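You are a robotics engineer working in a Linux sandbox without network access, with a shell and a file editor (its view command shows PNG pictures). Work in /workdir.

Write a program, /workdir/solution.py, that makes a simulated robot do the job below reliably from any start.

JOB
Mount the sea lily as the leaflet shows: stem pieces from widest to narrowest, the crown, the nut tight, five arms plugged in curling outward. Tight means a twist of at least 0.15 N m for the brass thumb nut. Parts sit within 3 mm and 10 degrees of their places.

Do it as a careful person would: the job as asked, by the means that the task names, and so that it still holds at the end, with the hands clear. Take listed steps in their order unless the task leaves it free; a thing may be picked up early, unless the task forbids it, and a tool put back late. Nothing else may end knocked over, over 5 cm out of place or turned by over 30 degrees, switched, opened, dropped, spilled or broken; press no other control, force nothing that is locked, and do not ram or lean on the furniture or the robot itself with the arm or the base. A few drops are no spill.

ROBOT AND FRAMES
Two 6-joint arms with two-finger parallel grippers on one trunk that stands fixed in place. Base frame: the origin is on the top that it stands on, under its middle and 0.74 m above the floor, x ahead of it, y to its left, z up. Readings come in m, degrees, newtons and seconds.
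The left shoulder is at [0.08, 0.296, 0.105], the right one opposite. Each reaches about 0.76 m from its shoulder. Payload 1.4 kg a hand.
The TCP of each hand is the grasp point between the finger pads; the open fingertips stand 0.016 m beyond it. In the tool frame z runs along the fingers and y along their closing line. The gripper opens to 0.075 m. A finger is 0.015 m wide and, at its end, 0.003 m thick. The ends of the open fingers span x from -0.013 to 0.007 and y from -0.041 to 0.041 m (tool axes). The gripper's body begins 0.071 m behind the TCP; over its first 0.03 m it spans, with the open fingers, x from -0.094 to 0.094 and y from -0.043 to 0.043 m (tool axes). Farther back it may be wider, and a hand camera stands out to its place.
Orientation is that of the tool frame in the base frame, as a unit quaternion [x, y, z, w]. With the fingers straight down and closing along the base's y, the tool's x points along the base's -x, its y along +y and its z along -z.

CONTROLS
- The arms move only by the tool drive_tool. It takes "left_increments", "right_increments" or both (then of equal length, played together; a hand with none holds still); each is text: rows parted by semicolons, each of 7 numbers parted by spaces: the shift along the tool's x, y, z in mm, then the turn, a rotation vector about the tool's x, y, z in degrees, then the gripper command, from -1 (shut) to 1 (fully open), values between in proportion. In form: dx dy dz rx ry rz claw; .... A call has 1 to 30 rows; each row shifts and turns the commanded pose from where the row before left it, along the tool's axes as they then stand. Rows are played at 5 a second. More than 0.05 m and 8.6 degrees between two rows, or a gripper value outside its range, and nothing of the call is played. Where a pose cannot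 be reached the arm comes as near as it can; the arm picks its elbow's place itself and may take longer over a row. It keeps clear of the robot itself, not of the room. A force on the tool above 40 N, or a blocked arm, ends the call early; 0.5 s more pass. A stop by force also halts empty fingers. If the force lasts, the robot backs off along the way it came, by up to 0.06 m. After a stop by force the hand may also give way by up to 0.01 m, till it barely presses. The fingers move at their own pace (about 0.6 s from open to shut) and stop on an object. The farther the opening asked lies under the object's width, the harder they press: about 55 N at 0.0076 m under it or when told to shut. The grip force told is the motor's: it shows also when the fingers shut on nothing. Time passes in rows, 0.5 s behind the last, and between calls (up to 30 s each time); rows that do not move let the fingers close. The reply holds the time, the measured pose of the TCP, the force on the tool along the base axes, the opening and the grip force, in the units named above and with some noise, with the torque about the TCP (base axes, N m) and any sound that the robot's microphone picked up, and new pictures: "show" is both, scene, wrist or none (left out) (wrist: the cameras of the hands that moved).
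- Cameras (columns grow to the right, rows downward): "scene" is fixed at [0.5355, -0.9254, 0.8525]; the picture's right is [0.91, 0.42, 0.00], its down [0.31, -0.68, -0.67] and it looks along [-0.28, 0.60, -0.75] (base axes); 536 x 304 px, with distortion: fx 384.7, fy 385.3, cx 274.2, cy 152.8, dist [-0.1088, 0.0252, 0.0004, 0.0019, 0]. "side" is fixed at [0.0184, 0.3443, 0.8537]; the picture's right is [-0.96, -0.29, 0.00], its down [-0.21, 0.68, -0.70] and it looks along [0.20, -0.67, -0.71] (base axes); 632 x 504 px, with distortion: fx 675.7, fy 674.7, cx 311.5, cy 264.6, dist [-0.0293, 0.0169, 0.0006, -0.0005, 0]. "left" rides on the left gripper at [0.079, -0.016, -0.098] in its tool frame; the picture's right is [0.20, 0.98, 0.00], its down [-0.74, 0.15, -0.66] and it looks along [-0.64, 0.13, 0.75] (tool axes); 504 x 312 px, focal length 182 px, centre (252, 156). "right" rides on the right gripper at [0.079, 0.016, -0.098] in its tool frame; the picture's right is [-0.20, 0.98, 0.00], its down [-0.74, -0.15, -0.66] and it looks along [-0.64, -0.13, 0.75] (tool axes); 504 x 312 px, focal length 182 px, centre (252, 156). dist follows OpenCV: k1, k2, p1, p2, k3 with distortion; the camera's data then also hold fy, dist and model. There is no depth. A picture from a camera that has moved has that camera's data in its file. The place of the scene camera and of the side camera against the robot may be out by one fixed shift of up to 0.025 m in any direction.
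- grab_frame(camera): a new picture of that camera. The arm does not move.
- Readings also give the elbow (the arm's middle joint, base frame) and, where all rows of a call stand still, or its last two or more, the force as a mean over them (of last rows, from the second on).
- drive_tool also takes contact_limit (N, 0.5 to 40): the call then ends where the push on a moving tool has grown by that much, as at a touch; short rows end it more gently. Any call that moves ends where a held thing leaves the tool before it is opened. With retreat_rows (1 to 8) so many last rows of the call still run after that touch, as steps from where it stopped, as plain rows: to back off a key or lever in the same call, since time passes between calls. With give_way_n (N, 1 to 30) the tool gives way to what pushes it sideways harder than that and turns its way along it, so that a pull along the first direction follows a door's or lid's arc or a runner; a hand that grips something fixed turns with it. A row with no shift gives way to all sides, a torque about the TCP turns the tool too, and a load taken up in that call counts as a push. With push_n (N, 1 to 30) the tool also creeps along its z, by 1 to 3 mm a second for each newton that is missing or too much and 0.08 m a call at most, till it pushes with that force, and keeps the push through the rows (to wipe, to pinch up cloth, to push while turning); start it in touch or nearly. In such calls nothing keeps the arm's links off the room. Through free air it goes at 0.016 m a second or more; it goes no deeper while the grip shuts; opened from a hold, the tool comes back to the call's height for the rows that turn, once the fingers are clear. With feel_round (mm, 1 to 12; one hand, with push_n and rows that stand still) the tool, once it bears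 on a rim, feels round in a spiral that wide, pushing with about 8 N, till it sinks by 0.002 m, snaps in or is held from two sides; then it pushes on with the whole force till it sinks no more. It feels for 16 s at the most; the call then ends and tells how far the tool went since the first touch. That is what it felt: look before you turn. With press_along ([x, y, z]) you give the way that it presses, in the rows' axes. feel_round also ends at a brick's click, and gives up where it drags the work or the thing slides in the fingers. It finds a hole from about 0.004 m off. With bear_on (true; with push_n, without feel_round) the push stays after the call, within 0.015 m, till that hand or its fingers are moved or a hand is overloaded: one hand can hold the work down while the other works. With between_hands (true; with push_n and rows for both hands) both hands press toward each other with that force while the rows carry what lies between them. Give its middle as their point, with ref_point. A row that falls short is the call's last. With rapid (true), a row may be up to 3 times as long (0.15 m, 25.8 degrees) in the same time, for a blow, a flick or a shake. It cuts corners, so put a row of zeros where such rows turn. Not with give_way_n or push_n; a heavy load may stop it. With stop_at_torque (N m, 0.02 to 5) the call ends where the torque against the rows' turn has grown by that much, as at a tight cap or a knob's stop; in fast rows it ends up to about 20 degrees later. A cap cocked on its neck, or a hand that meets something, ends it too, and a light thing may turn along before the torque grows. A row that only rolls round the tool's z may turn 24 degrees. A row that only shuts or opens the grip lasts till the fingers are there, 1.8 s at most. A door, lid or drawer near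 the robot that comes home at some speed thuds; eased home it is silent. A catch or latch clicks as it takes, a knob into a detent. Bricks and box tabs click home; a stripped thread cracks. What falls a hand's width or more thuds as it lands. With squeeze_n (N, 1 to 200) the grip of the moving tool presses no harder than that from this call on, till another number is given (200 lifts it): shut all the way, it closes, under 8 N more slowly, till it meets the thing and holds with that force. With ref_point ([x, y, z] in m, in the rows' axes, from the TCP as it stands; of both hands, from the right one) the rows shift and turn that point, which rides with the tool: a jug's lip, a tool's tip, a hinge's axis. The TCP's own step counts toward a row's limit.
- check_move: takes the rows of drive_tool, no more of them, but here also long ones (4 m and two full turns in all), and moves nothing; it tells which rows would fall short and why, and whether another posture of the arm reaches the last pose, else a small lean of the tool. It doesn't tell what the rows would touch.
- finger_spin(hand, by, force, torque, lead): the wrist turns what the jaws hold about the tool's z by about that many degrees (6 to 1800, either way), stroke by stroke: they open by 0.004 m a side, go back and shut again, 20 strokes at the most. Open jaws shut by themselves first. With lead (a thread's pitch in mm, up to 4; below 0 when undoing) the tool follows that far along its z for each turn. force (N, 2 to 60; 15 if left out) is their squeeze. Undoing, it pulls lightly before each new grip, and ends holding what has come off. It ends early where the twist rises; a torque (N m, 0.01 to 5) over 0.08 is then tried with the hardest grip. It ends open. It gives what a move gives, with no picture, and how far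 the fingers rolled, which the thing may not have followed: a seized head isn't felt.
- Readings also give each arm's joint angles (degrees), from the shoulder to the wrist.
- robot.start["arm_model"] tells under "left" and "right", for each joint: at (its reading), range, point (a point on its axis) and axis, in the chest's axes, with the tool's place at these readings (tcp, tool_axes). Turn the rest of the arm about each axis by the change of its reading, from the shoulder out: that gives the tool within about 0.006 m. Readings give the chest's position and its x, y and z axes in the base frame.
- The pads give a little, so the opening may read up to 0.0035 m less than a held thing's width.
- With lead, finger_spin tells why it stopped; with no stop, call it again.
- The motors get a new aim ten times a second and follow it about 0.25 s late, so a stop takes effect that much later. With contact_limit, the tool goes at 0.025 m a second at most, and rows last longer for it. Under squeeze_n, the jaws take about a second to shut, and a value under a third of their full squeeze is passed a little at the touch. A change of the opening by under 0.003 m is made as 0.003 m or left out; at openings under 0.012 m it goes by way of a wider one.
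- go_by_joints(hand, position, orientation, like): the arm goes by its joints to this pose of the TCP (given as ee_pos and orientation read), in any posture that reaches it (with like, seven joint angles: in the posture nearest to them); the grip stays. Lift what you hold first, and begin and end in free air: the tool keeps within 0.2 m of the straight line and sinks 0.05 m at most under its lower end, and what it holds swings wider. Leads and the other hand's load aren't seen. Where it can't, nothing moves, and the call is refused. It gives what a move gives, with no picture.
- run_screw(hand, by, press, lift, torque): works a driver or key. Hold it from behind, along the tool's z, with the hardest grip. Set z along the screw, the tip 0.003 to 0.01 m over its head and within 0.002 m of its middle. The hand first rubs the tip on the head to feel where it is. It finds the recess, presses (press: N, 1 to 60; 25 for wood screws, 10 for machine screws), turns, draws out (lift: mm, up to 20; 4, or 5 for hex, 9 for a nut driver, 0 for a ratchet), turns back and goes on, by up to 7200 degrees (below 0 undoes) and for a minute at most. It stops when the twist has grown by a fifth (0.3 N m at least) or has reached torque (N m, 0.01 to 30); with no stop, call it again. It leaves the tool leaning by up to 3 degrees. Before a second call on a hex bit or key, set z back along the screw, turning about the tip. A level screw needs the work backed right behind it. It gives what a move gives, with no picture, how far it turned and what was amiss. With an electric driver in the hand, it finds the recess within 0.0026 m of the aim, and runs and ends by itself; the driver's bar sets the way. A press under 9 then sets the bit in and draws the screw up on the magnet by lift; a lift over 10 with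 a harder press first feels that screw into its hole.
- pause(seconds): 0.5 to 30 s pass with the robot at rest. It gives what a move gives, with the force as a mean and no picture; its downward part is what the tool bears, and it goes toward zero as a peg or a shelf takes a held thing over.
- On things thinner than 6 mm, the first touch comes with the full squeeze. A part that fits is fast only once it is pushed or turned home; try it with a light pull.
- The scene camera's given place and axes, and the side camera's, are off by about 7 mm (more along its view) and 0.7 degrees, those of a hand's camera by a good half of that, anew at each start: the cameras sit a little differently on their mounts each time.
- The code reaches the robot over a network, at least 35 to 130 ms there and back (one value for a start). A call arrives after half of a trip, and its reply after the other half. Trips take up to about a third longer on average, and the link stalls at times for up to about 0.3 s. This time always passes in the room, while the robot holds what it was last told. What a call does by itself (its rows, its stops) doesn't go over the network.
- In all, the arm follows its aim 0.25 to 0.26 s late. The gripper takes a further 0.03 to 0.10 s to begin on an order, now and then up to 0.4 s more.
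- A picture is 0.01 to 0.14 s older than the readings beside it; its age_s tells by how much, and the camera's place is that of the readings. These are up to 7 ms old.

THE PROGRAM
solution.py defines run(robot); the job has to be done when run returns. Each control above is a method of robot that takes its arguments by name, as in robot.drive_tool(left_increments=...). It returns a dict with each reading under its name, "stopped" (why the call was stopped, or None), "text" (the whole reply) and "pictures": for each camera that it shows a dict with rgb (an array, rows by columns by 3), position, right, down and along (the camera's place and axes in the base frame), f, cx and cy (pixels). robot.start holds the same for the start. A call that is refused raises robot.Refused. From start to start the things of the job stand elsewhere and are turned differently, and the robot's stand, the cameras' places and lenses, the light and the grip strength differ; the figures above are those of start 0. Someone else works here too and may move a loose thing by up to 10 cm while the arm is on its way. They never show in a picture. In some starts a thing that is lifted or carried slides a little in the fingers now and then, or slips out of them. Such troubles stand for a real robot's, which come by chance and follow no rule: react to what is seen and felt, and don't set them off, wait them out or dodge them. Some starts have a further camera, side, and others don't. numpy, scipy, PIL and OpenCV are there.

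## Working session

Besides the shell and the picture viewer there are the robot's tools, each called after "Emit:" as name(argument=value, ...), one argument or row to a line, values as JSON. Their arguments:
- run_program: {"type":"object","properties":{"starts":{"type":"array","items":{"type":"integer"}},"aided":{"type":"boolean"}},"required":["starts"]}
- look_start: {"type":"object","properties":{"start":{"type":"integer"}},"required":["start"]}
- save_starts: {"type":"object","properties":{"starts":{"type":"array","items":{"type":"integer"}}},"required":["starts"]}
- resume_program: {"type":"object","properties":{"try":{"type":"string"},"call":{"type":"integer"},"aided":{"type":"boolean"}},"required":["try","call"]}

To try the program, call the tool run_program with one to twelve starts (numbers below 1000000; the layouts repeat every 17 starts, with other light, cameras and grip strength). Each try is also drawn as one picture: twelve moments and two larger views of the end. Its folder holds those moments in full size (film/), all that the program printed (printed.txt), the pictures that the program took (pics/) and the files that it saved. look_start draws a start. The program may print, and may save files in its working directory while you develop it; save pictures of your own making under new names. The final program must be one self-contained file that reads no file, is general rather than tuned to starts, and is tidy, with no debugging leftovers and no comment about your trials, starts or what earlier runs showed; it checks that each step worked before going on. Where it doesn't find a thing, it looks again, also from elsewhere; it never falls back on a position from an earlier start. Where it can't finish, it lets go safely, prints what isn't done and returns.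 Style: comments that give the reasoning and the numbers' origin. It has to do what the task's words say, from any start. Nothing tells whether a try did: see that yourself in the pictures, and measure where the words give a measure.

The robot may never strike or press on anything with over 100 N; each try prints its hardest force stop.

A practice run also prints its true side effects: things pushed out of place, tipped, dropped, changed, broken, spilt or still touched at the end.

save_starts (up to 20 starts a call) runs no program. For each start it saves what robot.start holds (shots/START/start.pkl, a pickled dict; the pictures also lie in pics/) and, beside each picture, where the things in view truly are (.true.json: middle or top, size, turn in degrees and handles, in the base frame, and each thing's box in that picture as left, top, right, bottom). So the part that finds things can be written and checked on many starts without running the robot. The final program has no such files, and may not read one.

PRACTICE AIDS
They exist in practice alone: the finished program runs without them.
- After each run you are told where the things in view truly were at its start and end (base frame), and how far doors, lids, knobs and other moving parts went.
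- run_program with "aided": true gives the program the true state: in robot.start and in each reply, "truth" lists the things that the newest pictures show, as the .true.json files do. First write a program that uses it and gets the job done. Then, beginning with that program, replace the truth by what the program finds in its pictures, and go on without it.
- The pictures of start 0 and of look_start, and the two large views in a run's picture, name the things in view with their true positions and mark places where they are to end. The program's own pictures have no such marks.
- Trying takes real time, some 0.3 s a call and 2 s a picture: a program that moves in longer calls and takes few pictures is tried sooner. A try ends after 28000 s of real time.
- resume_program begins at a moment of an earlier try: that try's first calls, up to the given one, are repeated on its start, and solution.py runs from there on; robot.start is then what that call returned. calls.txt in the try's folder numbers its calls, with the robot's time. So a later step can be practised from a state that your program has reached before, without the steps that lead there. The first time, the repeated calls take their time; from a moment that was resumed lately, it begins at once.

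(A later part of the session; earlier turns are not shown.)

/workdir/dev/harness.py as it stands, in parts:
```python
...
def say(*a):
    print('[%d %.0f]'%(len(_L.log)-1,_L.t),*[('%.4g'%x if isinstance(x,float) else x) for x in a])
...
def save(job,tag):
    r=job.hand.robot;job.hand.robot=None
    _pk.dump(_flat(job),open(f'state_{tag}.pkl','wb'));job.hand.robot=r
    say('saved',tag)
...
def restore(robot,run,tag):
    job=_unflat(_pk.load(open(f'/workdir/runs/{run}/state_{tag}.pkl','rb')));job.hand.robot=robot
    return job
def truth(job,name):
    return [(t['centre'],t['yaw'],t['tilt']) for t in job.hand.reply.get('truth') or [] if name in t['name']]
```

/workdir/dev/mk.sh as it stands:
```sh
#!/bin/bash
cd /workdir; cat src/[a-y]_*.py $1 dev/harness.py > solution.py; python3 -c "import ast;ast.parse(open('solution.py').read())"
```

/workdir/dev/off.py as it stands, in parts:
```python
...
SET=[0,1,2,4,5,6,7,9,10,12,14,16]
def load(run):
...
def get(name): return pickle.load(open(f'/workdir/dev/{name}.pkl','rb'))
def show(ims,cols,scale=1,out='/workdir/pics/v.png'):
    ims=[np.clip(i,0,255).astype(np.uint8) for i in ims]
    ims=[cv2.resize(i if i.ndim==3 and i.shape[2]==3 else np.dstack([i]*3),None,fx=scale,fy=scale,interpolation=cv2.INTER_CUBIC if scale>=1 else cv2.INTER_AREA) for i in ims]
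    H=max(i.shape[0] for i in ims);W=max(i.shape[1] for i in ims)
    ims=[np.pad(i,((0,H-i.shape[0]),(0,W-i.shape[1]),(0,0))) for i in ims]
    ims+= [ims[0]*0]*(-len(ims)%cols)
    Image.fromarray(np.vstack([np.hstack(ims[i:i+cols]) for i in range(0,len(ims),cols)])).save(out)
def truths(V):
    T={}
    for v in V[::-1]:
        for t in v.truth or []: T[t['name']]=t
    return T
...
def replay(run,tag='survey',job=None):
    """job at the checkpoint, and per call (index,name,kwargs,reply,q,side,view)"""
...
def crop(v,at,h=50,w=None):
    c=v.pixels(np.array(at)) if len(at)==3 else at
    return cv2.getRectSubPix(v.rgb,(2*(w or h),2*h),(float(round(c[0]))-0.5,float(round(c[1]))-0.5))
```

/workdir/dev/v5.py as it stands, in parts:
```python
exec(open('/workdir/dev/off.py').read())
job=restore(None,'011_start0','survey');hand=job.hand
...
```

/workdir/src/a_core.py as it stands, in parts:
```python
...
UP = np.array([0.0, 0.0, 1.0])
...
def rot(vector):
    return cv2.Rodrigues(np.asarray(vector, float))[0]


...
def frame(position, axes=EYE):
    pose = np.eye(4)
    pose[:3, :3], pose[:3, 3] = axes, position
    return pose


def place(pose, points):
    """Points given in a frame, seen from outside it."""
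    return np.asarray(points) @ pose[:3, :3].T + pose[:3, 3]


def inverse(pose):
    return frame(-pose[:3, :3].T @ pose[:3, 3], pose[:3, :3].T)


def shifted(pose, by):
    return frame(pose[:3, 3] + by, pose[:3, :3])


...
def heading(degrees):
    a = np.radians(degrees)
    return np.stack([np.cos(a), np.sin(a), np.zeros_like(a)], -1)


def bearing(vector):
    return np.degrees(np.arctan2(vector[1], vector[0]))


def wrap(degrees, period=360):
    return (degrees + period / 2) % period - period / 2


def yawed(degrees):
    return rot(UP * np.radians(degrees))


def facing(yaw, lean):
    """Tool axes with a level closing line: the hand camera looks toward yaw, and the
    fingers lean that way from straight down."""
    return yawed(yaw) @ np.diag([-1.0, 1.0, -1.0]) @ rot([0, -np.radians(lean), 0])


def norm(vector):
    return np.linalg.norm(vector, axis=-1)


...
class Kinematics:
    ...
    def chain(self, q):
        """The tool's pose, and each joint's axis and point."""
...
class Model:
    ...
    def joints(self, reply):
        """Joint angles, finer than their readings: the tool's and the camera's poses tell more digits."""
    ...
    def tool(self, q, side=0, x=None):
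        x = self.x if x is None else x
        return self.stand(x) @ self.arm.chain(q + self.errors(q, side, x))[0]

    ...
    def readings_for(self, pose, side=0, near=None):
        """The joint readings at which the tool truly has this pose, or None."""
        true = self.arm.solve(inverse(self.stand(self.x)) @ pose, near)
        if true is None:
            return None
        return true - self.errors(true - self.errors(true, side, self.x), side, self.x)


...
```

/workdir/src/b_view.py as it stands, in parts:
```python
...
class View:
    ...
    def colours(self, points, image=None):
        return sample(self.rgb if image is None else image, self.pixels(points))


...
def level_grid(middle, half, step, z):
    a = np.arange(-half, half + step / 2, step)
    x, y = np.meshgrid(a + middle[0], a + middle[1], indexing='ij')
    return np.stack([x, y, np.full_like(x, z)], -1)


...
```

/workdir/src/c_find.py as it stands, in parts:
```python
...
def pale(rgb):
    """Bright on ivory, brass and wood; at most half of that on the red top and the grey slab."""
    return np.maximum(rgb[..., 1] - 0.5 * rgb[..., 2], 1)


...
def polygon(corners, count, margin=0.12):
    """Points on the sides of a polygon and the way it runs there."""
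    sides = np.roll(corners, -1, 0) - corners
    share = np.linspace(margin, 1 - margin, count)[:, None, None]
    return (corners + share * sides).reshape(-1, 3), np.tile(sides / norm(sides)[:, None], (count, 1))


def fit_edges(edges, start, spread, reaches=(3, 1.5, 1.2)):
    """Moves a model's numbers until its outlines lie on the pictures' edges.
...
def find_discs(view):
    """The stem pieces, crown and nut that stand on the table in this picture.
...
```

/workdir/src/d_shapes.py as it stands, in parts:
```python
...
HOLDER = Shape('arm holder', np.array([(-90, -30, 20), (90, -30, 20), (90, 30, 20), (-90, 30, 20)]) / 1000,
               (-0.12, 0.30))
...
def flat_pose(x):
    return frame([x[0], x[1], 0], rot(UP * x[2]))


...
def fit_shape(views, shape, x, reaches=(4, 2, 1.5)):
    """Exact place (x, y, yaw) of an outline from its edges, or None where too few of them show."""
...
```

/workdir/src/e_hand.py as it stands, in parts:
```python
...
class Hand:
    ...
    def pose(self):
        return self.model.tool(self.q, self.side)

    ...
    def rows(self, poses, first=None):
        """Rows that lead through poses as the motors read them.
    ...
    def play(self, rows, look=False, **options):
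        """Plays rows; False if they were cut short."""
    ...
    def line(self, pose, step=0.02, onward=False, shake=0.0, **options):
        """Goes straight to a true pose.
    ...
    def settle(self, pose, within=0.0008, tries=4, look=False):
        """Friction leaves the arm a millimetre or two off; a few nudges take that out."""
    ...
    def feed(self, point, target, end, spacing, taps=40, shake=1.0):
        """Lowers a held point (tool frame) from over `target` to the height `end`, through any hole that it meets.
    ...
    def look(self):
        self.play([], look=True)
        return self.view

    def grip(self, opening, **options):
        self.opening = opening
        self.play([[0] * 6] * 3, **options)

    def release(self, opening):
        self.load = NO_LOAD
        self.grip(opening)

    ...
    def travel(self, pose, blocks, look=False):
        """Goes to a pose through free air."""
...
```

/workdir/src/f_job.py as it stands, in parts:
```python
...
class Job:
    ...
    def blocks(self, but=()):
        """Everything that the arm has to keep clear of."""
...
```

```bash
cd /workdir && cat > dev/x6.py <<'E'

def run(robot):
    job=restore(robot,'015_start0','tight');hand=job.hand
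    hand.release(0.05);job.mounted.append('nut')
    hand.line(shifted(hand.pose,0.03*UP));hand.opening=0.075
    V=[]
    H=flat_pose(job.holder);ax=H[:3,0]*np.sign(H[:3,0]@(H[:3,3]-job.foot));row=bearing(ax);curl=row+90
    feet=[H[:3,3]+ax*0.034*k for k in range(-2,3)];say(row,feet)
    def shot(at,yaw,lean,back,z):
        A=facing(yaw,lean);v=hand.travel(frame(at+z*UP-A[:,2]*back,A),job.blocks(),look=True);V.append(v);return v
    shot(feet[0],row,50,0.05,0.085)
    shot(feet[0],row+40,50,0.05,0.085)
    shot(feet[1],row+75,50,0.06,0.08)
    shot(feet[2],row+70,55,0.06,0.10)
    h=fit_shape(V,HOLDER,job.holder);say((h-job.holder)*1000);job.holder=h
    H=flat_pose(job.holder);ax=H[:3,0]*np.sign(H[:3,0]@(H[:3,3]-job.foot));row=bearing(ax);curl=row+90
    feet=[H[:3,3]+ax*0.034*k for k in range(-2,3)]
    yaw=curl-12;A=facing(yaw,45)
    hand.opening=0.024
    shot(feet[0],yaw,45,0.05,0.05)
    job.views=V;save(job,'arm0')
    g=frame(feet[0]+0.045*UP,A)
    hand.line(g,0.008);hand.settle(g,0.0006,look=True)
    hand.grip(0,look=True);say(hand.width,truth(job,'feathery')[:1],truth(job,'holder'))
    for i in range(4):
        hand.line(shifted(g,UP*0.007*(i+1)),0.003,look=True);say(hand.width,hand.force,(hand.pose-g)[:3,3]*1000,truth(job,'feathery')[:1],truth(job,'holder'))
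    hand.line(shifted(g,UP*0.05-heading(yaw)*0.04),0.01,look=True)
    save(job,'arm1')
E
dev/mk.sh dev/x6.py
```

```text
(no output)
```

Emit:
resume_program(
  try="015_start0",
  call=140,
  aided=true,
)

```text
start 0: the program ran to its end; ended at 249 s after 7 calls; force stops 1, the hardest at 41 N; side effects: none; picture: runs/016_start0/film.png
truly, at the start (base frame, m): sea lily base middle [0.33, -0.26, 0.088], turned -54.0 degrees; widest stem piece middle [0.163, -0.26, 0.01], turned -56.0 degrees; wide stem piece middle [0.236, -0.085, 0.01], turned -50.0 degrees; middling stem piece middle [0.102, -0.186, 0.01], turned -78.0 degrees; narrow stem piece middle [0.153, -0.389, 0.01], turned -59.0 degrees; narrowest stem piece middle [0.283, -0.115, 0.01], turned -17.0 degrees; sea lily crown middle [0.317, -0.536, 0.015], turned -9.0 degrees; feathery arm middle [0.468, -0.415, 0.056], turned 67.0 degrees; feathery arm middle [0.5, -0.428, 0.056], turned 67.0 degrees; feathery arm middle [0.531, -0.442, 0.056], turned 67.0 degrees; feathery arm middle [0.562, -0.455, 0.056], turned 67.0 degrees; feathery arm middle [0.594, -0.468, 0.056], turned 67.0 degrees; brass thumb nut middle [0.239, -0.422, 0.006], turned -122.0 degrees; arm holder middle [0.524, -0.459, 0.011], turned -23.0 degrees
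truly, at the end (base frame, m): sea lily base middle [0.331, -0.26, 0.088], turned -54.0 degrees; widest stem piece middle [0.328, -0.262, 0.046], turned -27.0 degrees; wide stem piece middle [0.329, -0.263, 0.066], turned -98.0 degrees; middling stem piece middle [0.328, -0.263, 0.086], turned -100.0 degrees; narrow stem piece middle [0.329, -0.262, 0.106], turned 33.0 degrees; narrowest stem piece middle [0.43, -0.24, 0.009], turned -137.0 degrees; sea lily crown middle [0.317, -0.536, 0.015], turned -9.0 degrees; feathery arm middle [0.468, -0.415, 0.056], turned 67.0 degrees; feathery arm middle [0.5, -0.428, 0.056], turned 67.0 degrees; feathery arm middle [0.531, -0.442, 0.056], turned 67.0 degrees; feathery arm middle [0.562, -0.455, 0.056], turned 67.0 degrees; feathery arm middle [0.594, -0.468, 0.056], turned 67.0 degrees; brass thumb nut middle [0.239, -0.422, 0.006], turned -122.0 degrees; arm holder middle [0.524, -0.459, 0.011], turned -23.0 degrees; sea lily leaflet middle [0.595, -0.152, 0.133], turned -52.0 degrees
[1 227]    >> drive_tool {} heard: thud
[2 228] -22.79 [array([ 0.46, -0.43,  0.  ]), array([ 0.49, -0.44,  0.  ]), array([ 0.52, -0.45,  0.  ]), array([ 0.55, -0.47,  0.  ]), array([ 0.59, -0.48,  0.  ])]
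[7 249] [-0.61  0.11  2.4 ]
Traceback (most recent call last):
  File "solution.py", line 1179, in run
    try: _run(_L)
         ~~~~^^^^
  File "solution.py", line 1150, in run
    shot(feet[0],yaw,45,0.05,0.05)
    ~~~~^^^^^^^^^^^^^^^^^^^^^^^^^^
  File "solution.py", line 1140, in shot
    A=facing(yaw,lean);v=hand.travel(frame(at+z*UP-A[:,2]*back,A),job.blocks(),look=True);V.append(v);return v
                         ~~~~~~~~~~~^^^^^^^^^^^^^^^^^^^^^^^^^^^^^^^^^^^^^^^^^^^^^^^^^^^^^
  File "solution.py", line 881, in travel
    raise Trouble('found no clear way for the arm')
<run_path>.Trouble: found no clear way for the arm
```

```bash
cd /workdir && tail -12 runs/015_start0/calls.txt | cut -c1-100; sed -i 's/    shot(feet\[0\],yaw,45,0.05,0.05)/    shot(feet[0],yaw,45,0.09,0.05);hand.line(frame(feet[0]+0.045*UP-A[:,2]*0.04,A),look=True);V.append(hand.view)/' dev/x6.py; dev/mk.sh dev/x6.py
```

```text
344 686.8 s drive_tool
345 687.9 s drive_tool
346 689.1 s drive_tool
347 690.4 s drive_tool
348 691.6 s drive_tool
349 692.9 s drive_tool
350 694.1 s drive_tool
351 695.4 s drive_tool
352 696.6 s drive_tool
353 697.8 s drive_tool
354 699.1 s drive_tool
355 700.3 s drive_tool
```

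Emit:
resume_program(
  try="015_start0",
  call=345,
  aided=true,
)

```text
start 0: the program ran to its end; ended at 744 s after 22 calls; force stops 0; side effects: lily arm0 is still touched; picture: runs/017_start0/film.png
truly, at the start (base frame, m): sea lily base middle [0.33, -0.26, 0.088], turned -54.0 degrees; widest stem piece middle [0.163, -0.26, 0.01], turned -56.0 degrees; wide stem piece middle [0.236, -0.085, 0.01], turned -50.0 degrees; middling stem piece middle [0.102, -0.186, 0.01], turned -78.0 degrees; narrow stem piece middle [0.153, -0.389, 0.01], turned -59.0 degrees; narrowest stem piece middle [0.283, -0.115, 0.01], turned -17.0 degrees; sea lily crown middle [0.317, -0.536, 0.015], turned -9.0 degrees; feathery arm middle [0.468, -0.415, 0.056], turned 67.0 degrees; feathery arm middle [0.5, -0.428, 0.056], turned 67.0 degrees; feathery arm middle [0.531, -0.442, 0.056], turned 67.0 degrees; feathery arm middle [0.562, -0.455, 0.056], turned 67.0 degrees; feathery arm middle [0.594, -0.468, 0.056], turned 67.0 degrees; brass thumb nut middle [0.239, -0.422, 0.006], turned -122.0 degrees; arm holder middle [0.524, -0.459, 0.011], turned -23.0 degrees
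truly, at the end (base frame, m): sea lily base middle [0.33, -0.26, 0.088], turned -54.0 degrees; widest stem piece middle [0.328, -0.262, 0.046], turned -28.0 degrees; wide stem piece middle [0.329, -0.263, 0.066], turned -98.0 degrees; middling stem piece middle [0.328, -0.263, 0.086], turned -99.0 degrees; narrow stem piece middle [0.329, -0.262, 0.106], turned 33.0 degrees; narrowest stem piece middle [0.328, -0.262, 0.126], turned -50.0 degrees; sea lily crown middle [0.329, -0.263, 0.151], turned 43.0 degrees; feathery arm middle [0.446, -0.446, 0.109], turned 67.0 degrees; feathery arm middle [0.499, -0.428, 0.056], turned 67.0 degrees; feathery arm middle [0.531, -0.441, 0.056], turned 67.0 degrees; feathery arm middle [0.562, -0.455, 0.056], turned 67.0 degrees; feathery arm middle [0.593, -0.468, 0.056], turned 67.0 degrees; brass thumb nut middle [0.328, -0.262, 0.172], turned -95.0 degrees; arm holder middle [0.523, -0.458, 0.011], turned -23.0 degrees; sea lily leaflet middle [0.595, -0.152, 0.133], turned -52.0 degrees
[2 691]    >> drive_tool {} right hand out of reach, approached as far as the arm can: row 2 (row 2: joint 4 at its end (1 is at the shoulder); short by 0.006 m and 0.0 degrees)
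[2 691] -22.79 [array([ 0.46, -0.43,  0.  ]), array([ 0.49, -0.44,  0.  ]), array([ 0.52, -0.45,  0.  ]), array([ 0.55, -0.47,  0.  ]), array([ 0.59, -0.48,  0.  ])]
[7 713] [-0.84 -0.31 -0.41]
[10 723] saved arm0
[17 735] 0.008 [([0.469, -0.415, 0.057], 67.0, 2)] [([0.523, -0.458, 0.011], -23.0, 0)]
[18 737] 0.008 [-1.86  0.53 -1.42] [-0.25 -1.04  3.3 ] [([0.469, -0.415, 0.06], 67.0, 3)] [([0.523, -0.458, 0.011], -23.0, 0)]
[19 738] 0.008 [ 2.35 -2.31 -0.6 ] [-0.21 -0.22 13.66] [([0.469, -0.415, 0.071], 67.0, 3)] [([0.523, -0.458, 0.011], -23.0, 0)]
[20 740] 0.008 [-1.97  1.3  -1.99] [ 0.1  -0.13 21.21] [([0.469, -0.414, 0.079], 67.0, 3)] [([0.523, -0.458, 0.011], -23.0, 0)]
[21 742] 0.008 [-0.94  1.11 -1.03] [ 0.02  0.07 27.49] [([0.469, -0.414, 0.085], 68.0, 2)] [([0.523, -0.458, 0.011], -23.0, 0)]
[22 744] saved arm1
```

```bash
cd /workdir && cat > dev/v6.py <<'E'
exec(open('/workdir/dev/off.py').read())
job,C=replay('017_start0','arm1')
I=[c['i'] for c in C if c and c['v']];print(I)
H=flat_pose(job.holder);ax=H[:3,0]*np.sign(H[:3,0]@(H[:3,3]-job.foot));f0=H[:3,3]-ax*0.068
ims=[crop(C[i]['v'],f0+0.065*UP,75,62)*1.3 for i in I if i not in (0,6,7,19,20)]
show(ims,4,3)
E
python3 dev/v6.py
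```

```text
[0, 3, 4, 5, 7, 9, 10, 16, 17, 18, 19, 20, 21, 22]
```

View /workdir/pics/v.png

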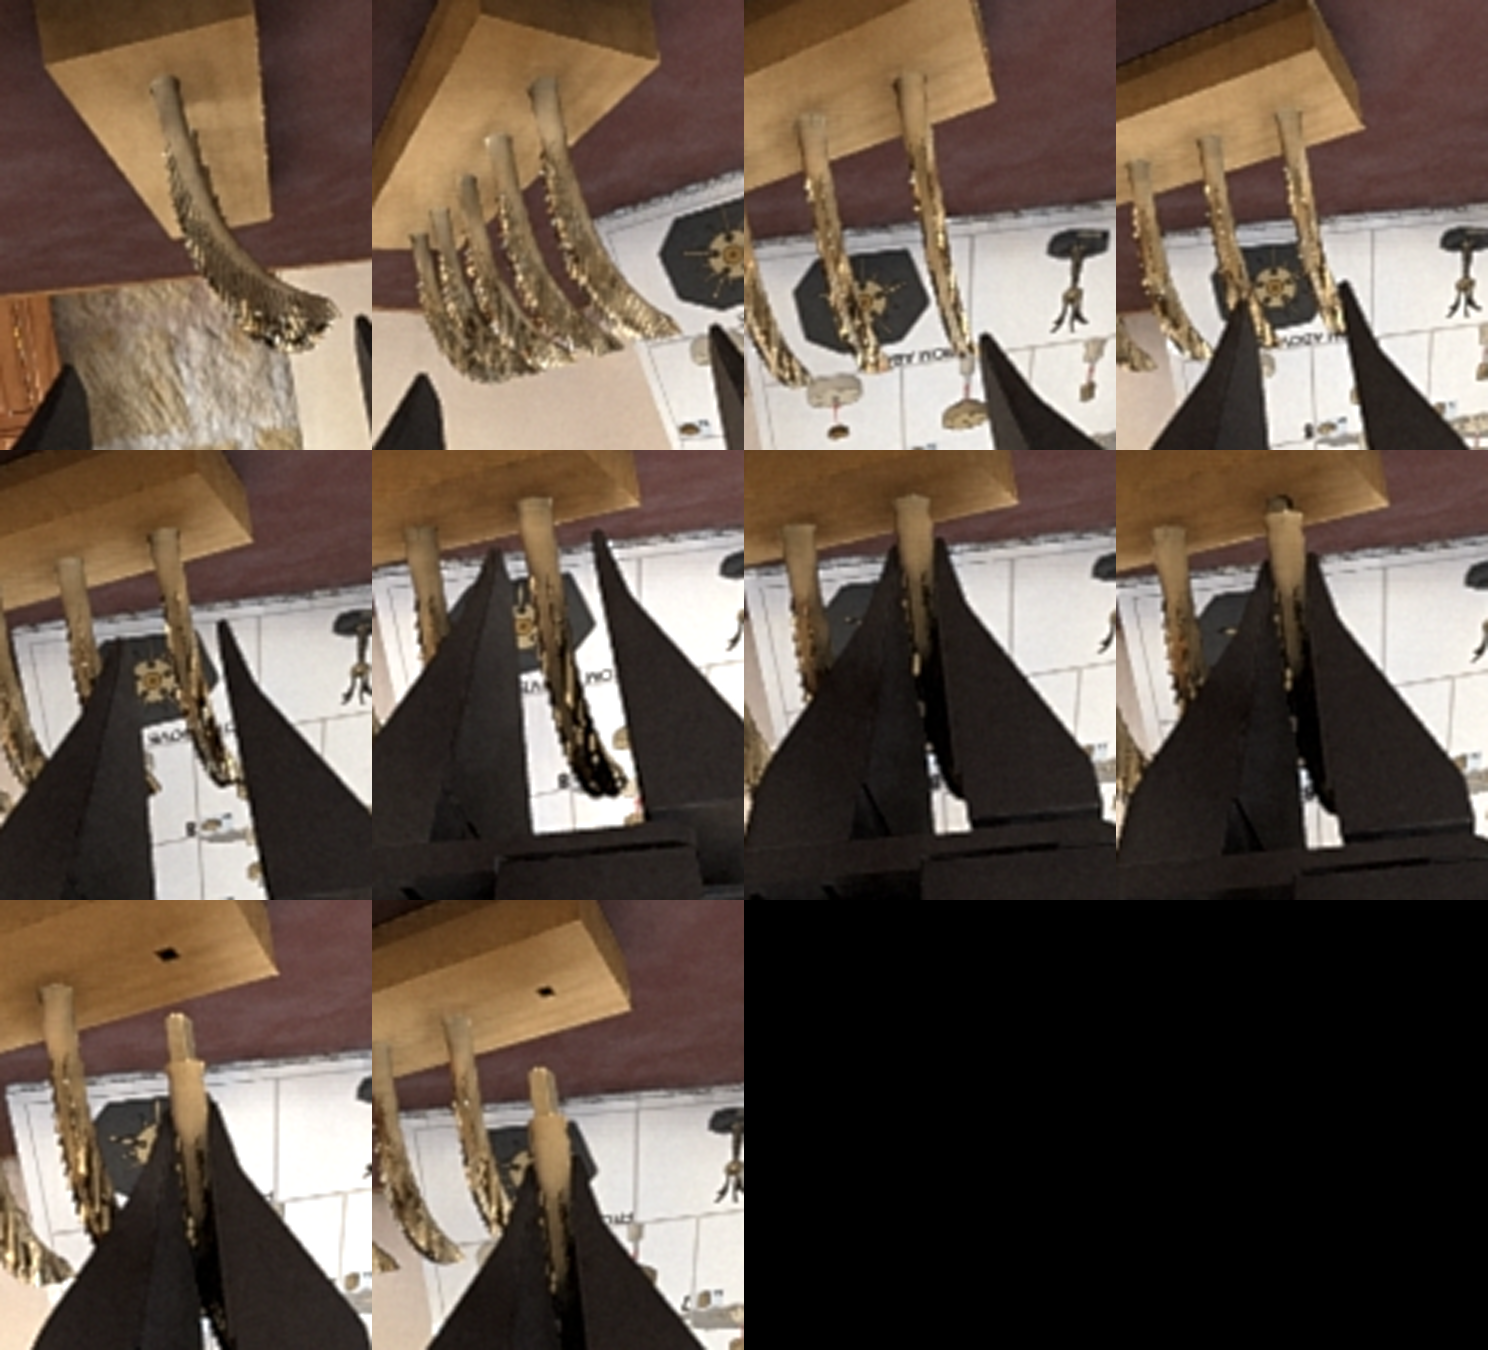

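```bash
cd /workdir && cat > dev/v7.py <<'E'
exec(open('/workdir/dev/off.py').read())
# refit crown sockets on the table views
def rects(x,z):
    cx,cy,yaw,r,a,b=x;P=[];D=[]
    for k in range(5):
        F=frame([cx,cy,z],rot(UP*(yaw+k*2*np.pi/5)))
        p,d=polygon(place(F,np.array([(r-a,-b,0),(r+a,-b,0),(r+a,b,0),(r-a,b,0)])),3,0.25);P.append(p);D.append(d)
    return np.vstack(P),np.vstack(D)
for s in SET:
    model,V,_=get(f'd{s}')
    ds=[d for v in V[15:] for d in find_discs(v) if d.kind=='crown' and norm(d.top-v.eye)<0.2]
    if not ds: continue
    d=min(ds,key=lambda d:norm(d.top-d.view.eye));v=d.view
    A=np.arange(0,72,2.);sc=[v.colours(d.top+0.0215*heading(a+72*np.arange(5)),pale(v.rgb)).mean() for a in A]
    x0=[*d.top[:2],np.radians(A[np.argmin(sc)]),0.0215,0.0033,0.0024]
    x,e,g=fit_edges(lambda x:[(v,pale(v.rgb),*rects(x,0.03),0)],x0,[0.002,0.002,0.1,0.002,0.001,0.001],(2,1.2,1.2))
    T=truths([v]).get('sea lily crown')
    print(s,'dist %.0f'%(norm(d.top-v.eye)*1000),(x[:2]-d.top[:2])*1000,np.degrees(x[2]).round(1),T and T['yaw']%72,x[3:]*1000,g.mean().round(2))
# arm profile
job,C=replay('017_start0','arm1')
H=flat_pose(job.holder);ax=H[:3,0]*np.sign(H[:3,0]@(H[:3,3]-job.foot));f0=H[:3,3]-ax*0.068;cu=np.cross(UP,ax)
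ims=[]
for i in (3,4):
    v=C[i]['v'];u,z=np.meshgrid(np.arange(-20,60,0.125),np.arange(115,0,-0.125))
    im=np.clip(v.colours(f0+u[...,None]*cu/1000+z[...,None]*UP/1000)*1.3,0,255).astype(np.uint8)
    im[40::80,::4]=(0,255,0);im[::4,::80]=(0,255,0);ims.append(im)
show(ims,2)
E
python3 dev/v7.py
```

```text
0 dist 170 [-0.06  0.06] 45.6 63.0 [21.25  3.05  2.17] 0.93
1 dist 167 [0.02 0.02] 1.0 19.0 [21.35  3.22  2.29] 1.0
2 dist 168 [0.01 0.04] 17.6 35.0 [21.25  3.13  2.22] 1.0
4 dist 159 [-0.03  0.12] 9.4 27.0 [21.33  3.22  2.33] 1.0
5 dist 170 [-0.05  0.07] 53.3 71.0 [21.28  3.22  2.25] 0.97
6 dist 161 [-0.01 -0.03] 72.4 19.0 [21.22  3.27  2.34] 1.0
7 dist 165 [0.07 0.06] 22.1 40.0 [21.11  3.26  2.38] 0.95
9 dist 163 [ 0.03 -0.  ] 13.4 31.0 [21.31  3.04  2.04] 1.0
10 dist 176 [ 0.03 -0.05] 1.1 19.0 [21.3   3.11  2.09] 1.0
12 dist 169 [-0.07  0.01] 70.0 17.0 [21.26  3.13  2.13] 1.0
14 dist 171 [-0.02  0.09] 43.5 61.0 [21.17  3.18  2.27] 0.97
16 dist 168 [ 0.04 -0.  ] 25.1 43.0 [21.09  3.29  2.41] 1.0
```

View /workdir/pics/v.png

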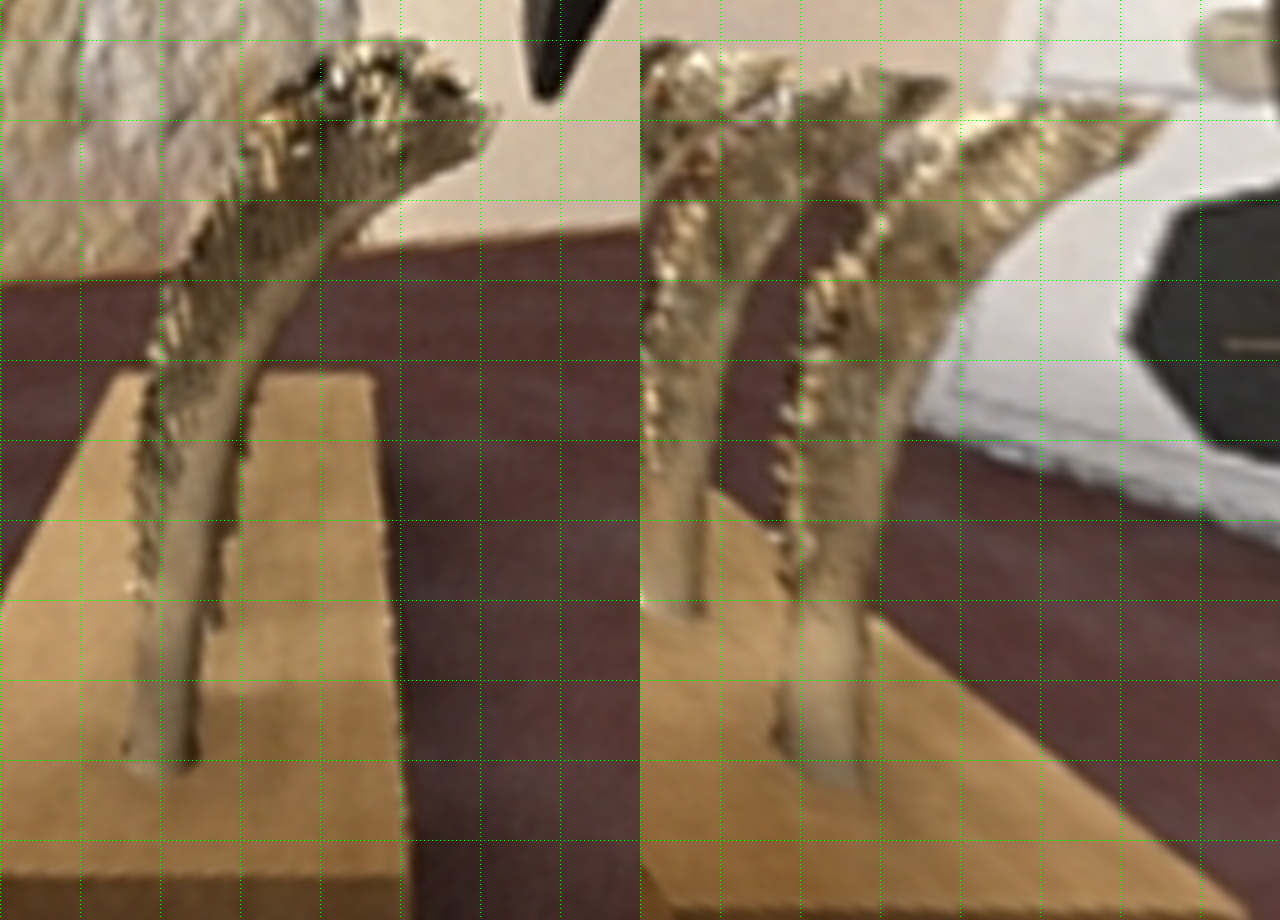

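```bash
cd /workdir && cat >> src/c_find.py <<'E'


def socket_outlines(x, z):
    """The five sockets of a crown at (x, y, yaw): 6.4 by 4.5 mm, 21.25 mm from its middle."""
    corners = np.array([(-3.2, -2.25, 0), (3.2, -2.25, 0), (3.2, 2.25, 0), (-3.2, 2.25, 0)]) / 1000 + [SOCKET_OUT, 0, 0]
    sides = [polygon(place(frame([x[0], x[1], z], rot(UP * x[2]) @ yawed(72 * k)), corners), 3, 0.25) for k in range(5)]
    return np.vstack([points for points, _ in sides]), np.vstack([directions for _, directions in sides])


def fit_crown(view, top, within=0.003):
    """(x, y, yaw of a socket) of a crown whose top is near `top`, and the share of the sockets' edges found."""
    image = pale(view.rgb)
    middles = level_grid(top, within, 0.00075, top[2]).reshape(-1, 1, 1, 3)
    yaws = np.arange(0, 72, 2.0)
    spokes = heading(yaws[:, None] + 72 * np.arange(5))

    def shade(out, aside=0.0):
        return np.log(np.maximum(view.colours(middles + out * spokes + aside * np.cross(UP, spokes), image)[..., 0], 1))

    dark = np.minimum.reduce([shade(SOCKET_OUT, 0.0048), shade(SOCKET_OUT, -0.0048), shade(SOCKET_OUT + 0.0055)])
    dark = np.clip(dark - (shade(SOCKET_OUT - 0.0015) + shade(SOCKET_OUT + 0.0015)) / 2, -0.1, 0.5).sum(2)
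    i, j = np.unravel_index(dark.argmax(), dark.shape)
    x, _, good = fit_edges(lambda x: [(view, image, *socket_outlines(x, top[2]), 0)],
                           [*middles[i, 0, 0, :2], np.radians(yaws[j])], [0.001, 0.001, 0.05], (1.5, 1.2, 1.2))
    return x, good.mean()
E
sed -i 's/^CROWN_RADIUS, NUT_RADIUS, BORE_RADIUS = .*/BORE_RADIUS, SOCKET_OUT = 0.0034, 0.02125/; /^STEM_RADII/d' src/c_find.py
cat > dev/x6.py <<'E'

def run(robot):
    job=restore(robot,'017_start0','arm1');hand=job.hand
    H=flat_pose(job.holder);ax=H[:3,0]*np.sign(H[:3,0]@(H[:3,3]-job.foot));row=bearing(ax);curl=row+90
    foot=H[:3,3]-ax*0.068
    r=_pk.load(open('/workdir/runs/017_start0/log.pkl','rb'))[16][2];G=hand.model.tool(hand.model.joints(r),hand.side)
    held=inverse(G)@frame(foot+0.02*UP,yawed(curl)@rot([0,np.radians(2.5),0]));say('held',held[:3,3]*1000)
    held[1,3]=np.clip(held[1,3],-0.001,0.0005)
    tip=place(held,-0.012*UP)
    hand.load=np.array([[*place(held,np.array([u,0,z])/1000),0.005] for u,z in((0,-8),(0,0),(5,40),(24,70),(40,80))])
    az=bearing(job.rod-job.foot)
    hand.line(shifted(hand.pose,UP*0.06))
    v=hand.travel(frame(job.rod+0.27*UP+0.045*heading(az),facing(az,35)),job.blocks(),look=True)
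    x,g=fit_crown(v,job.rod+0.166*UP);say((x[:2]-job.base[:2])*1000,np.degrees(x[2]),g,truth(job,'crown'))
    sig=az+12+wrap(np.degrees(x[2])-az-12,72);sock=np.r_[x[:2],0.166]+SOCKET_OUT*heading(sig)
    def at(up): return frame(sock+UP*(0.012+up),yawed(sig))@inverse(held)
    hand.travel(at(0.012),job.blocks(),look=True)
    hand.settle(at(0.003),0.0006,look=True);say(truth(job,'feathery')[:1]);save(job,'over')
    ok=hand.feed(tip,sock+0.003*UP,0.160,0.0005,taps=25);hand.look();say(ok,truth(job,'feathery')[:1],truth(job,'base'))
    if not ok: return
    for i in range(5):
        hand.line(shifted(hand.model.tool(hand.aim,hand.side),-0.003*UP),0.001,onward=True,shake=0.6,look=True)
        say((place(hand.pose,tip)-sock)*1000,hand.force,truth(job,'feathery')[:1])
    hand.line(shifted(hand.model.tool(hand.aim,hand.side),0.004*UP),onward=True)
    hand.release(0.022);hand.look();say(truth(job,'feathery')[:1])
    hand.line(shifted(hand.pose,-hand.pose[:3,2]*0.05),look=True);say(truth(job,'feathery')[:1])
    save(job,'in1')
E
dev/mk.sh dev/x6.py
```

```text
(no output)
```

Emit:
resume_program(
  try="017_start0",
  call=367,
  aided=true,
)

```text
start 0: the program ran to its end; ended at 905 s after 83 calls; force stops 0; side effects: lily arm0 is still touched; picture: runs/018_start0/film.png
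truly, at the start (base frame, m): sea lily base middle [0.33, -0.26, 0.088], turned -54.0 degrees; widest stem piece middle [0.163, -0.26, 0.01], turned -56.0 degrees; wide stem piece middle [0.236, -0.085, 0.01], turned -50.0 degrees; middling stem piece middle [0.102, -0.186, 0.01], turned -78.0 degrees; narrow stem piece middle [0.153, -0.389, 0.01], turned -59.0 degrees; narrowest stem piece middle [0.283, -0.115, 0.01], turned -17.0 degrees; sea lily crown middle [0.317, -0.536, 0.015], turned -9.0 degrees; feathery arm middle [0.468, -0.415, 0.056], turned 67.0 degrees; feathery arm middle [0.5, -0.428, 0.056], turned 67.0 degrees; feathery arm middle [0.531, -0.442, 0.056], turned 67.0 degrees; feathery arm middle [0.562, -0.455, 0.056], turned 67.0 degrees; feathery arm middle [0.594, -0.468, 0.056], turned 67.0 degrees; brass thumb nut middle [0.239, -0.422, 0.006], turned -122.0 degrees; arm holder middle [0.524, -0.459, 0.011], turned -23.0 degrees
truly, at the end (base frame, m): sea lily base middle [0.33, -0.26, 0.088], turned -54.0 degrees; widest stem piece middle [0.328, -0.262, 0.046], turned -28.0 degrees; wide stem piece middle [0.329, -0.263, 0.066], turned -98.0 degrees; middling stem piece middle [0.328, -0.263, 0.086], turned -99.0 degrees; narrow stem piece middle [0.329, -0.262, 0.106], turned 33.0 degrees; narrowest stem piece middle [0.328, -0.262, 0.126], turned -50.0 degrees; sea lily crown middle [0.329, -0.263, 0.151], turned 43.0 degrees; feathery arm middle [0.351, -0.24, 0.218], turned 43.0 degrees; feathery arm middle [0.499, -0.428, 0.056], turned 67.0 degrees; feathery arm middle [0.531, -0.441, 0.056], turned 67.0 degrees; feathery arm middle [0.562, -0.455, 0.056], turned 67.0 degrees; feathery arm middle [0.593, -0.468, 0.056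], turned 67.0 degrees; brass thumb nut middle [0.328, -0.262, 0.172], turned -95.0 degrees; sea lily leaflet middle [0.595, -0.152, 0.133], turned -52.0 degrees; arm holder middle [0.523, -0.458, 0.011], turned -23.0 degrees
[0 0] held [15.59 -0.83 17.31]
[2 749] [-3.22 -3.15] 40.92 0.05 [([0.329, -0.263, 0.151], 43.0, 0)]
[7 758] [([0.355, -0.24, 0.218], 41.0, 2)]
[7 758] saved over
[8 760]    tap 0 [0. 0.] aim -6.0 [ 1.67  0.45 -3.02] [ 0.8 -1.3  0.6]
[11 766]    tap 1 [-0.37  0.34] aim -7.0 [ 1.55  0.26 -3.3 ] [ 0.2 -0.1  1.5]
[14 772]    tap 2 [ 0.06 -0.7 ] aim -7.3 [ 0.93 -1.03 -3.33] [-2.4  1.2 -1.7]
[17 777]    tap 3 [0.53 0.69] aim -7.3 [ 0.63  1.05 -3.29] [0.4 0.4 1.8]
[20 783]    tap 4 [-0.98 -0.17] aim -7.3 [-1.2  -0.49 -3.25] [ 0.7 -1.1  1.1]
[23 789]    tap 5 [ 0.94 -0.6 ] aim -7.2 [ 1.63 -0.66 -3.28] [0.4 0.1 1.9]
[26 795]    tap 6 [-0.32  1.18] aim -7.3 [ 0.15  1.1  -3.05] [1.1 0.1 2.1]
[29 800]    tap 7 [-0.61 -1.17] aim -7.1 [-1.13 -1.64 -3.14] [-0.2 -0.4  1.4]
[32 806]    tap 8 [1.33 0.48] aim -7.1 [ 1.77  0.63 -3.28] [-0.5 -2.4  1.9]
[35 812]    tap 9 [-1.39  0.57] aim -7.3 [-2.06  1.03 -3.14] [-0.5  0.6  0.6]
[38 818]    tap 10 [ 0.67 -1.43] aim -7.1 [ 0.85 -2.   -3.  ] [-0.8  0.6  0.9]
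[41 824]    tap 11 [0.5  1.58] aim -7.0 [-0.09  1.05 -3.07] [-1.2  0.8  0.2]
[44 829]    tap 12 [-1.5  -0.87] aim -7.1 [-1.59 -1.6  -3.11] [-0.1  0.1  1. ]
[47 835]    tap 13 [ 1.76 -0.39] aim -7.1 [ 1.7   0.3  -3.22] [ 0.6 -0.3  1. ]
[50 841]    tap 14 [-1.07  1.53] aim -7.2 [-0.62  0.53 -3.27] [1.5 0.3 1.2]
[53 847]    tap 15 [-0.25 -1.92] aim -7.3 [-1.07 -1.97 -3.15] [-0.5  0.   0.6]
[56 853]    tap 16 [1.53 1.29] aim -7.2 [ 1.97  1.01 -3.49] [-0.2 -0.2  1.5]
[59 859]    tap 17 [-2.06  0.09] aim -7.5 [-2.75  0.71 -3.43] [0.4 0.  1.4]
[62 865]    tap 18 [ 1.5 -1.5] aim -7.4 [ 1.75 -1.61 -3.17] [-1.   0.3 -0.1]
[65 871]    tap 19 [-0.1   2.18] aim -7.2 [ 1.14  1.29 -3.31] [0.5 0.  1.8]
[68 877]    tap 20 [-1.44 -1.71] aim -7.3 [-1.77 -2.21 -3.19] [-0.4 -0.6  0.5]
[71 883]    tap 21 [2.27 0.3 ] aim -7.2 [ 2.33  0.52 -3.27] [0.  0.5 1.5]
[74 888]    tap 22 [-1.92  1.35] aim -7.3 [-2.18  0.45 -3.03] [-0.2  0.5  1. ]
[77 894]    tap 23 [ 0.52 -2.34] aim -7.0 [ 0.11 -2.9  -3.12] [ 0.5 -0.3  0.8]
[80 900]    tap 24 [1.22 2.12] aim -7.1 [ 1.5   2.13 -3.16] [-0.1  0.3  1.3]
[83 905] False [([0.351, -0.24, 0.218], 43.0, 3)] [([0.33, -0.26, 0.088], -54.0, 0)]
```

```bash
cd /workdir && cat > dev/v6.py <<'E'
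exec(open('/workdir/dev/off.py').read())
job,C=replay('018_start0','over')
I=[c['i'] for c in C if c and c['v']];print(I)
show([C[i]['v'].rgb*1.3 for i in I[1:]],2,1.5)
E
python3 dev/v6.py
```

```text
[0, 2, 3, 7, 83]
```

View /workdir/pics/v.png

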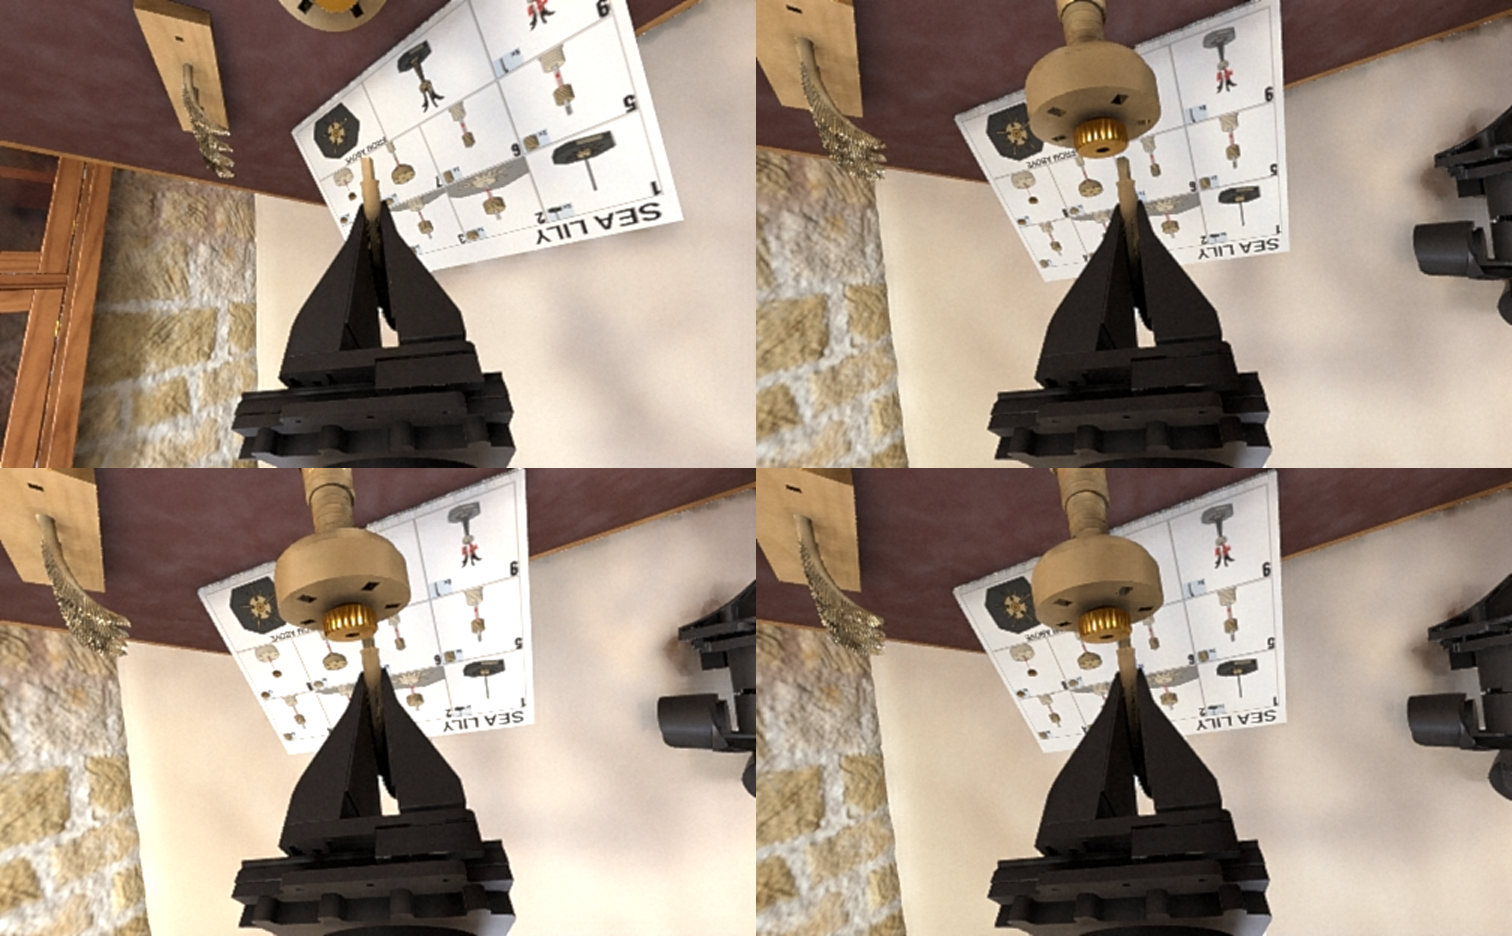

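```bash
cd /workdir && python3 - <<'E'
s=open('dev/x6.py').read()
s=s.replace("job.rod+0.27*UP+0.045*heading(az),facing(az,35)","job.rod+0.245*UP-0.0*heading(az),facing(az,28)")
s=s.replace("say(truth(job,'feathery')[:1]);save(job,'over')","say(truth(job,'feathery')[:1]);x2,g=fit_crown(hand.view,np.r_[x[:2],0.166]);say('refit',(x2-x)*1000,g);save(job,'over')")
open('dev/x6.py','w').write(s)
E
dev/mk.sh dev/x6.py
```

```text
(no output)
```

Emit:
resume_program(
  try="017_start0",
  call=367,
  aided=true,
)

```text
start 0: the program ran to its end; ended at 794 s after 25 calls; force stops 0; side effects: none; picture: runs/019_start0/film.png
truly, at the start (base frame, m): sea lily base middle [0.33, -0.26, 0.088], turned -54.0 degrees; widest stem piece middle [0.163, -0.26, 0.01], turned -56.0 degrees; wide stem piece middle [0.236, -0.085, 0.01], turned -50.0 degrees; middling stem piece middle [0.102, -0.186, 0.01], turned -78.0 degrees; narrow stem piece middle [0.153, -0.389, 0.01], turned -59.0 degrees; narrowest stem piece middle [0.283, -0.115, 0.01], turned -17.0 degrees; sea lily crown middle [0.317, -0.536, 0.015], turned -9.0 degrees; feathery arm middle [0.468, -0.415, 0.056], turned 67.0 degrees; feathery arm middle [0.5, -0.428, 0.056], turned 67.0 degrees; feathery arm middle [0.531, -0.442, 0.056], turned 67.0 degrees; feathery arm middle [0.562, -0.455, 0.056], turned 67.0 degrees; feathery arm middle [0.594, -0.468, 0.056], turned 67.0 degrees; brass thumb nut middle [0.239, -0.422, 0.006], turned -122.0 degrees; arm holder middle [0.524, -0.459, 0.011], turned -23.0 degrees
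truly, at the end (base frame, m): sea lily base middle [0.331, -0.26, 0.088], turned -54.0 degrees; widest stem piece middle [0.328, -0.262, 0.046], turned -27.0 degrees; wide stem piece middle [0.329, -0.263, 0.066], turned -98.0 degrees; middling stem piece middle [0.328, -0.263, 0.086], turned -99.0 degrees; narrow stem piece middle [0.329, -0.262, 0.106], turned 33.0 degrees; narrowest stem piece middle [0.328, -0.262, 0.126], turned -49.0 degrees; sea lily crown middle [0.329, -0.263, 0.151], turned 43.0 degrees; feathery arm middle [0.365, -0.246, 0.201], turned 25.0 degrees; feathery arm middle [0.499, -0.428, 0.056], turned 67.0 degrees; feathery arm middle [0.531, -0.441, 0.056], turned 67.0 degrees; feathery arm middle [0.562, -0.455, 0.056], turned 67.0 degrees; feathery arm middle [0.593, -0.468, 0.056], turned 67.0 degrees; brass thumb nut middle [0.328, -0.262, 0.172], turned -95.0 degrees; sea lily leaflet middle [0.595, -0.152, 0.133], turned -52.0 degrees; arm holder middle [0.523, -0.458, 0.011], turned -23.0 degrees
[0 0] held [15.59 -0.83 17.31]
[2 749] [ 0.01 -0.66] 25.41 0.8333 [([0.329, -0.263, 0.151], 43.0, 0)]
[7 758] [([0.364, -0.247, 0.217], 26.0, 2)]
[7 758] refit [-2.2   0.44  5.67] 0.7667
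[7 758] saved over
[8 760]    tap 0 [0. 0.] aim -6.0 [ 1.78 -0.25 -3.25] [1.6 0.1 0.9]
[11 766]    tap 1 [-0.37  0.34] aim -7.2 [ 0.33  1.32 -3.25] [-0.2  0.7  0.8]
[14 772]    tap 2 [ 0.06 -0.7 ] aim -7.3 [-0.48 -1.31 -6.64] [ 0.1 -0.2 -1.3]
[15 774]    tap 0 [ 0.06 -0.7 ] aim -11.0 [ -0.24  -1.84 -10.82] [ 0.6 -0.7  1.4]
[16 775] True [([0.364, -0.248, 0.206], 26.0, 2)] [([0.33, -0.26, 0.088], -54.0, 0)]
[17 778] [-0.39 -1.26 -9.49] [-1.11 -0.17 -0.56] [([0.363, -0.248, 0.205], 26.0, 3)]
[18 781] [ -0.41  -1.77 -11.17] [0.16 0.43 0.71] [([0.363, -0.248, 0.203], 26.0, 2)]
[19 783] [ -0.43  -1.64 -11.19] [-0.34  0.7   2.63] [([0.363, -0.248, 0.203], 26.0, 3)]
[20 786] [ -0.23  -1.49 -12.12] [-1.56  0.17  2.21] [([0.363, -0.248, 0.203], 26.0, 3)]
[21 789] [  0.    -1.   -12.49] [-2.63 -0.46  3.53] [([0.363, -0.248, 0.202], 26.0, 3)]
[24 792] [([0.365, -0.246, 0.201], 25.0, 2)]
[25 794] [([0.365, -0.246, 0.201], 25.0, 2)]
[25 794] saved in1
```

```bash
cd /workdir && cat > dev/x7.py <<'E'

def run(robot):
    job=restore(robot,'019_start0','in1');hand=job.hand
    az=bearing(job.rod-job.foot);hand.opening=0.075
    def at(t,back=0.008):
        A=facing(az+t,82);return frame(job.rod+0.153*UP-A[:,2]*back,A)
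    def T(): return [truth(job,n)[:1] for n in('base','widest','narrowest','crown','nut','feathery')]
    hand.line(shifted(hand.pose,-heading(az)*0.04))
    hand.travel(at(40,0.06),job.blocks(),look=True)
    hand.line(at(40),0.01);hand.settle(at(40),0.0008,look=True);say(T())
    hand.grip(0,look=True,squeeze_n=25);say(hand.width,T());save(job,'rim')
    for t in (35,30,20,10,-10,-30):
        a=bearing(hand.pose[:3,2])-az;n=int(abs(t-a)/3)+1
        qs=[hand.model.readings_for(at(a+(t-a)*i/n),hand.side,hand.q) for i in range(1,n+1)]
        hand.play(hand.rows([hand.arm.chain(q)[0] for q in qs]),look=True)
        say(t,bearing(hand.pose[:3,2])-az,hand.force,hand.reply['right_wrist_torque'],T())
    hand.release(0.075);hand.line(at(-30,0.06),look=True);say(T())
E
dev/mk.sh dev/x7.py
```

```text
(no output)
```

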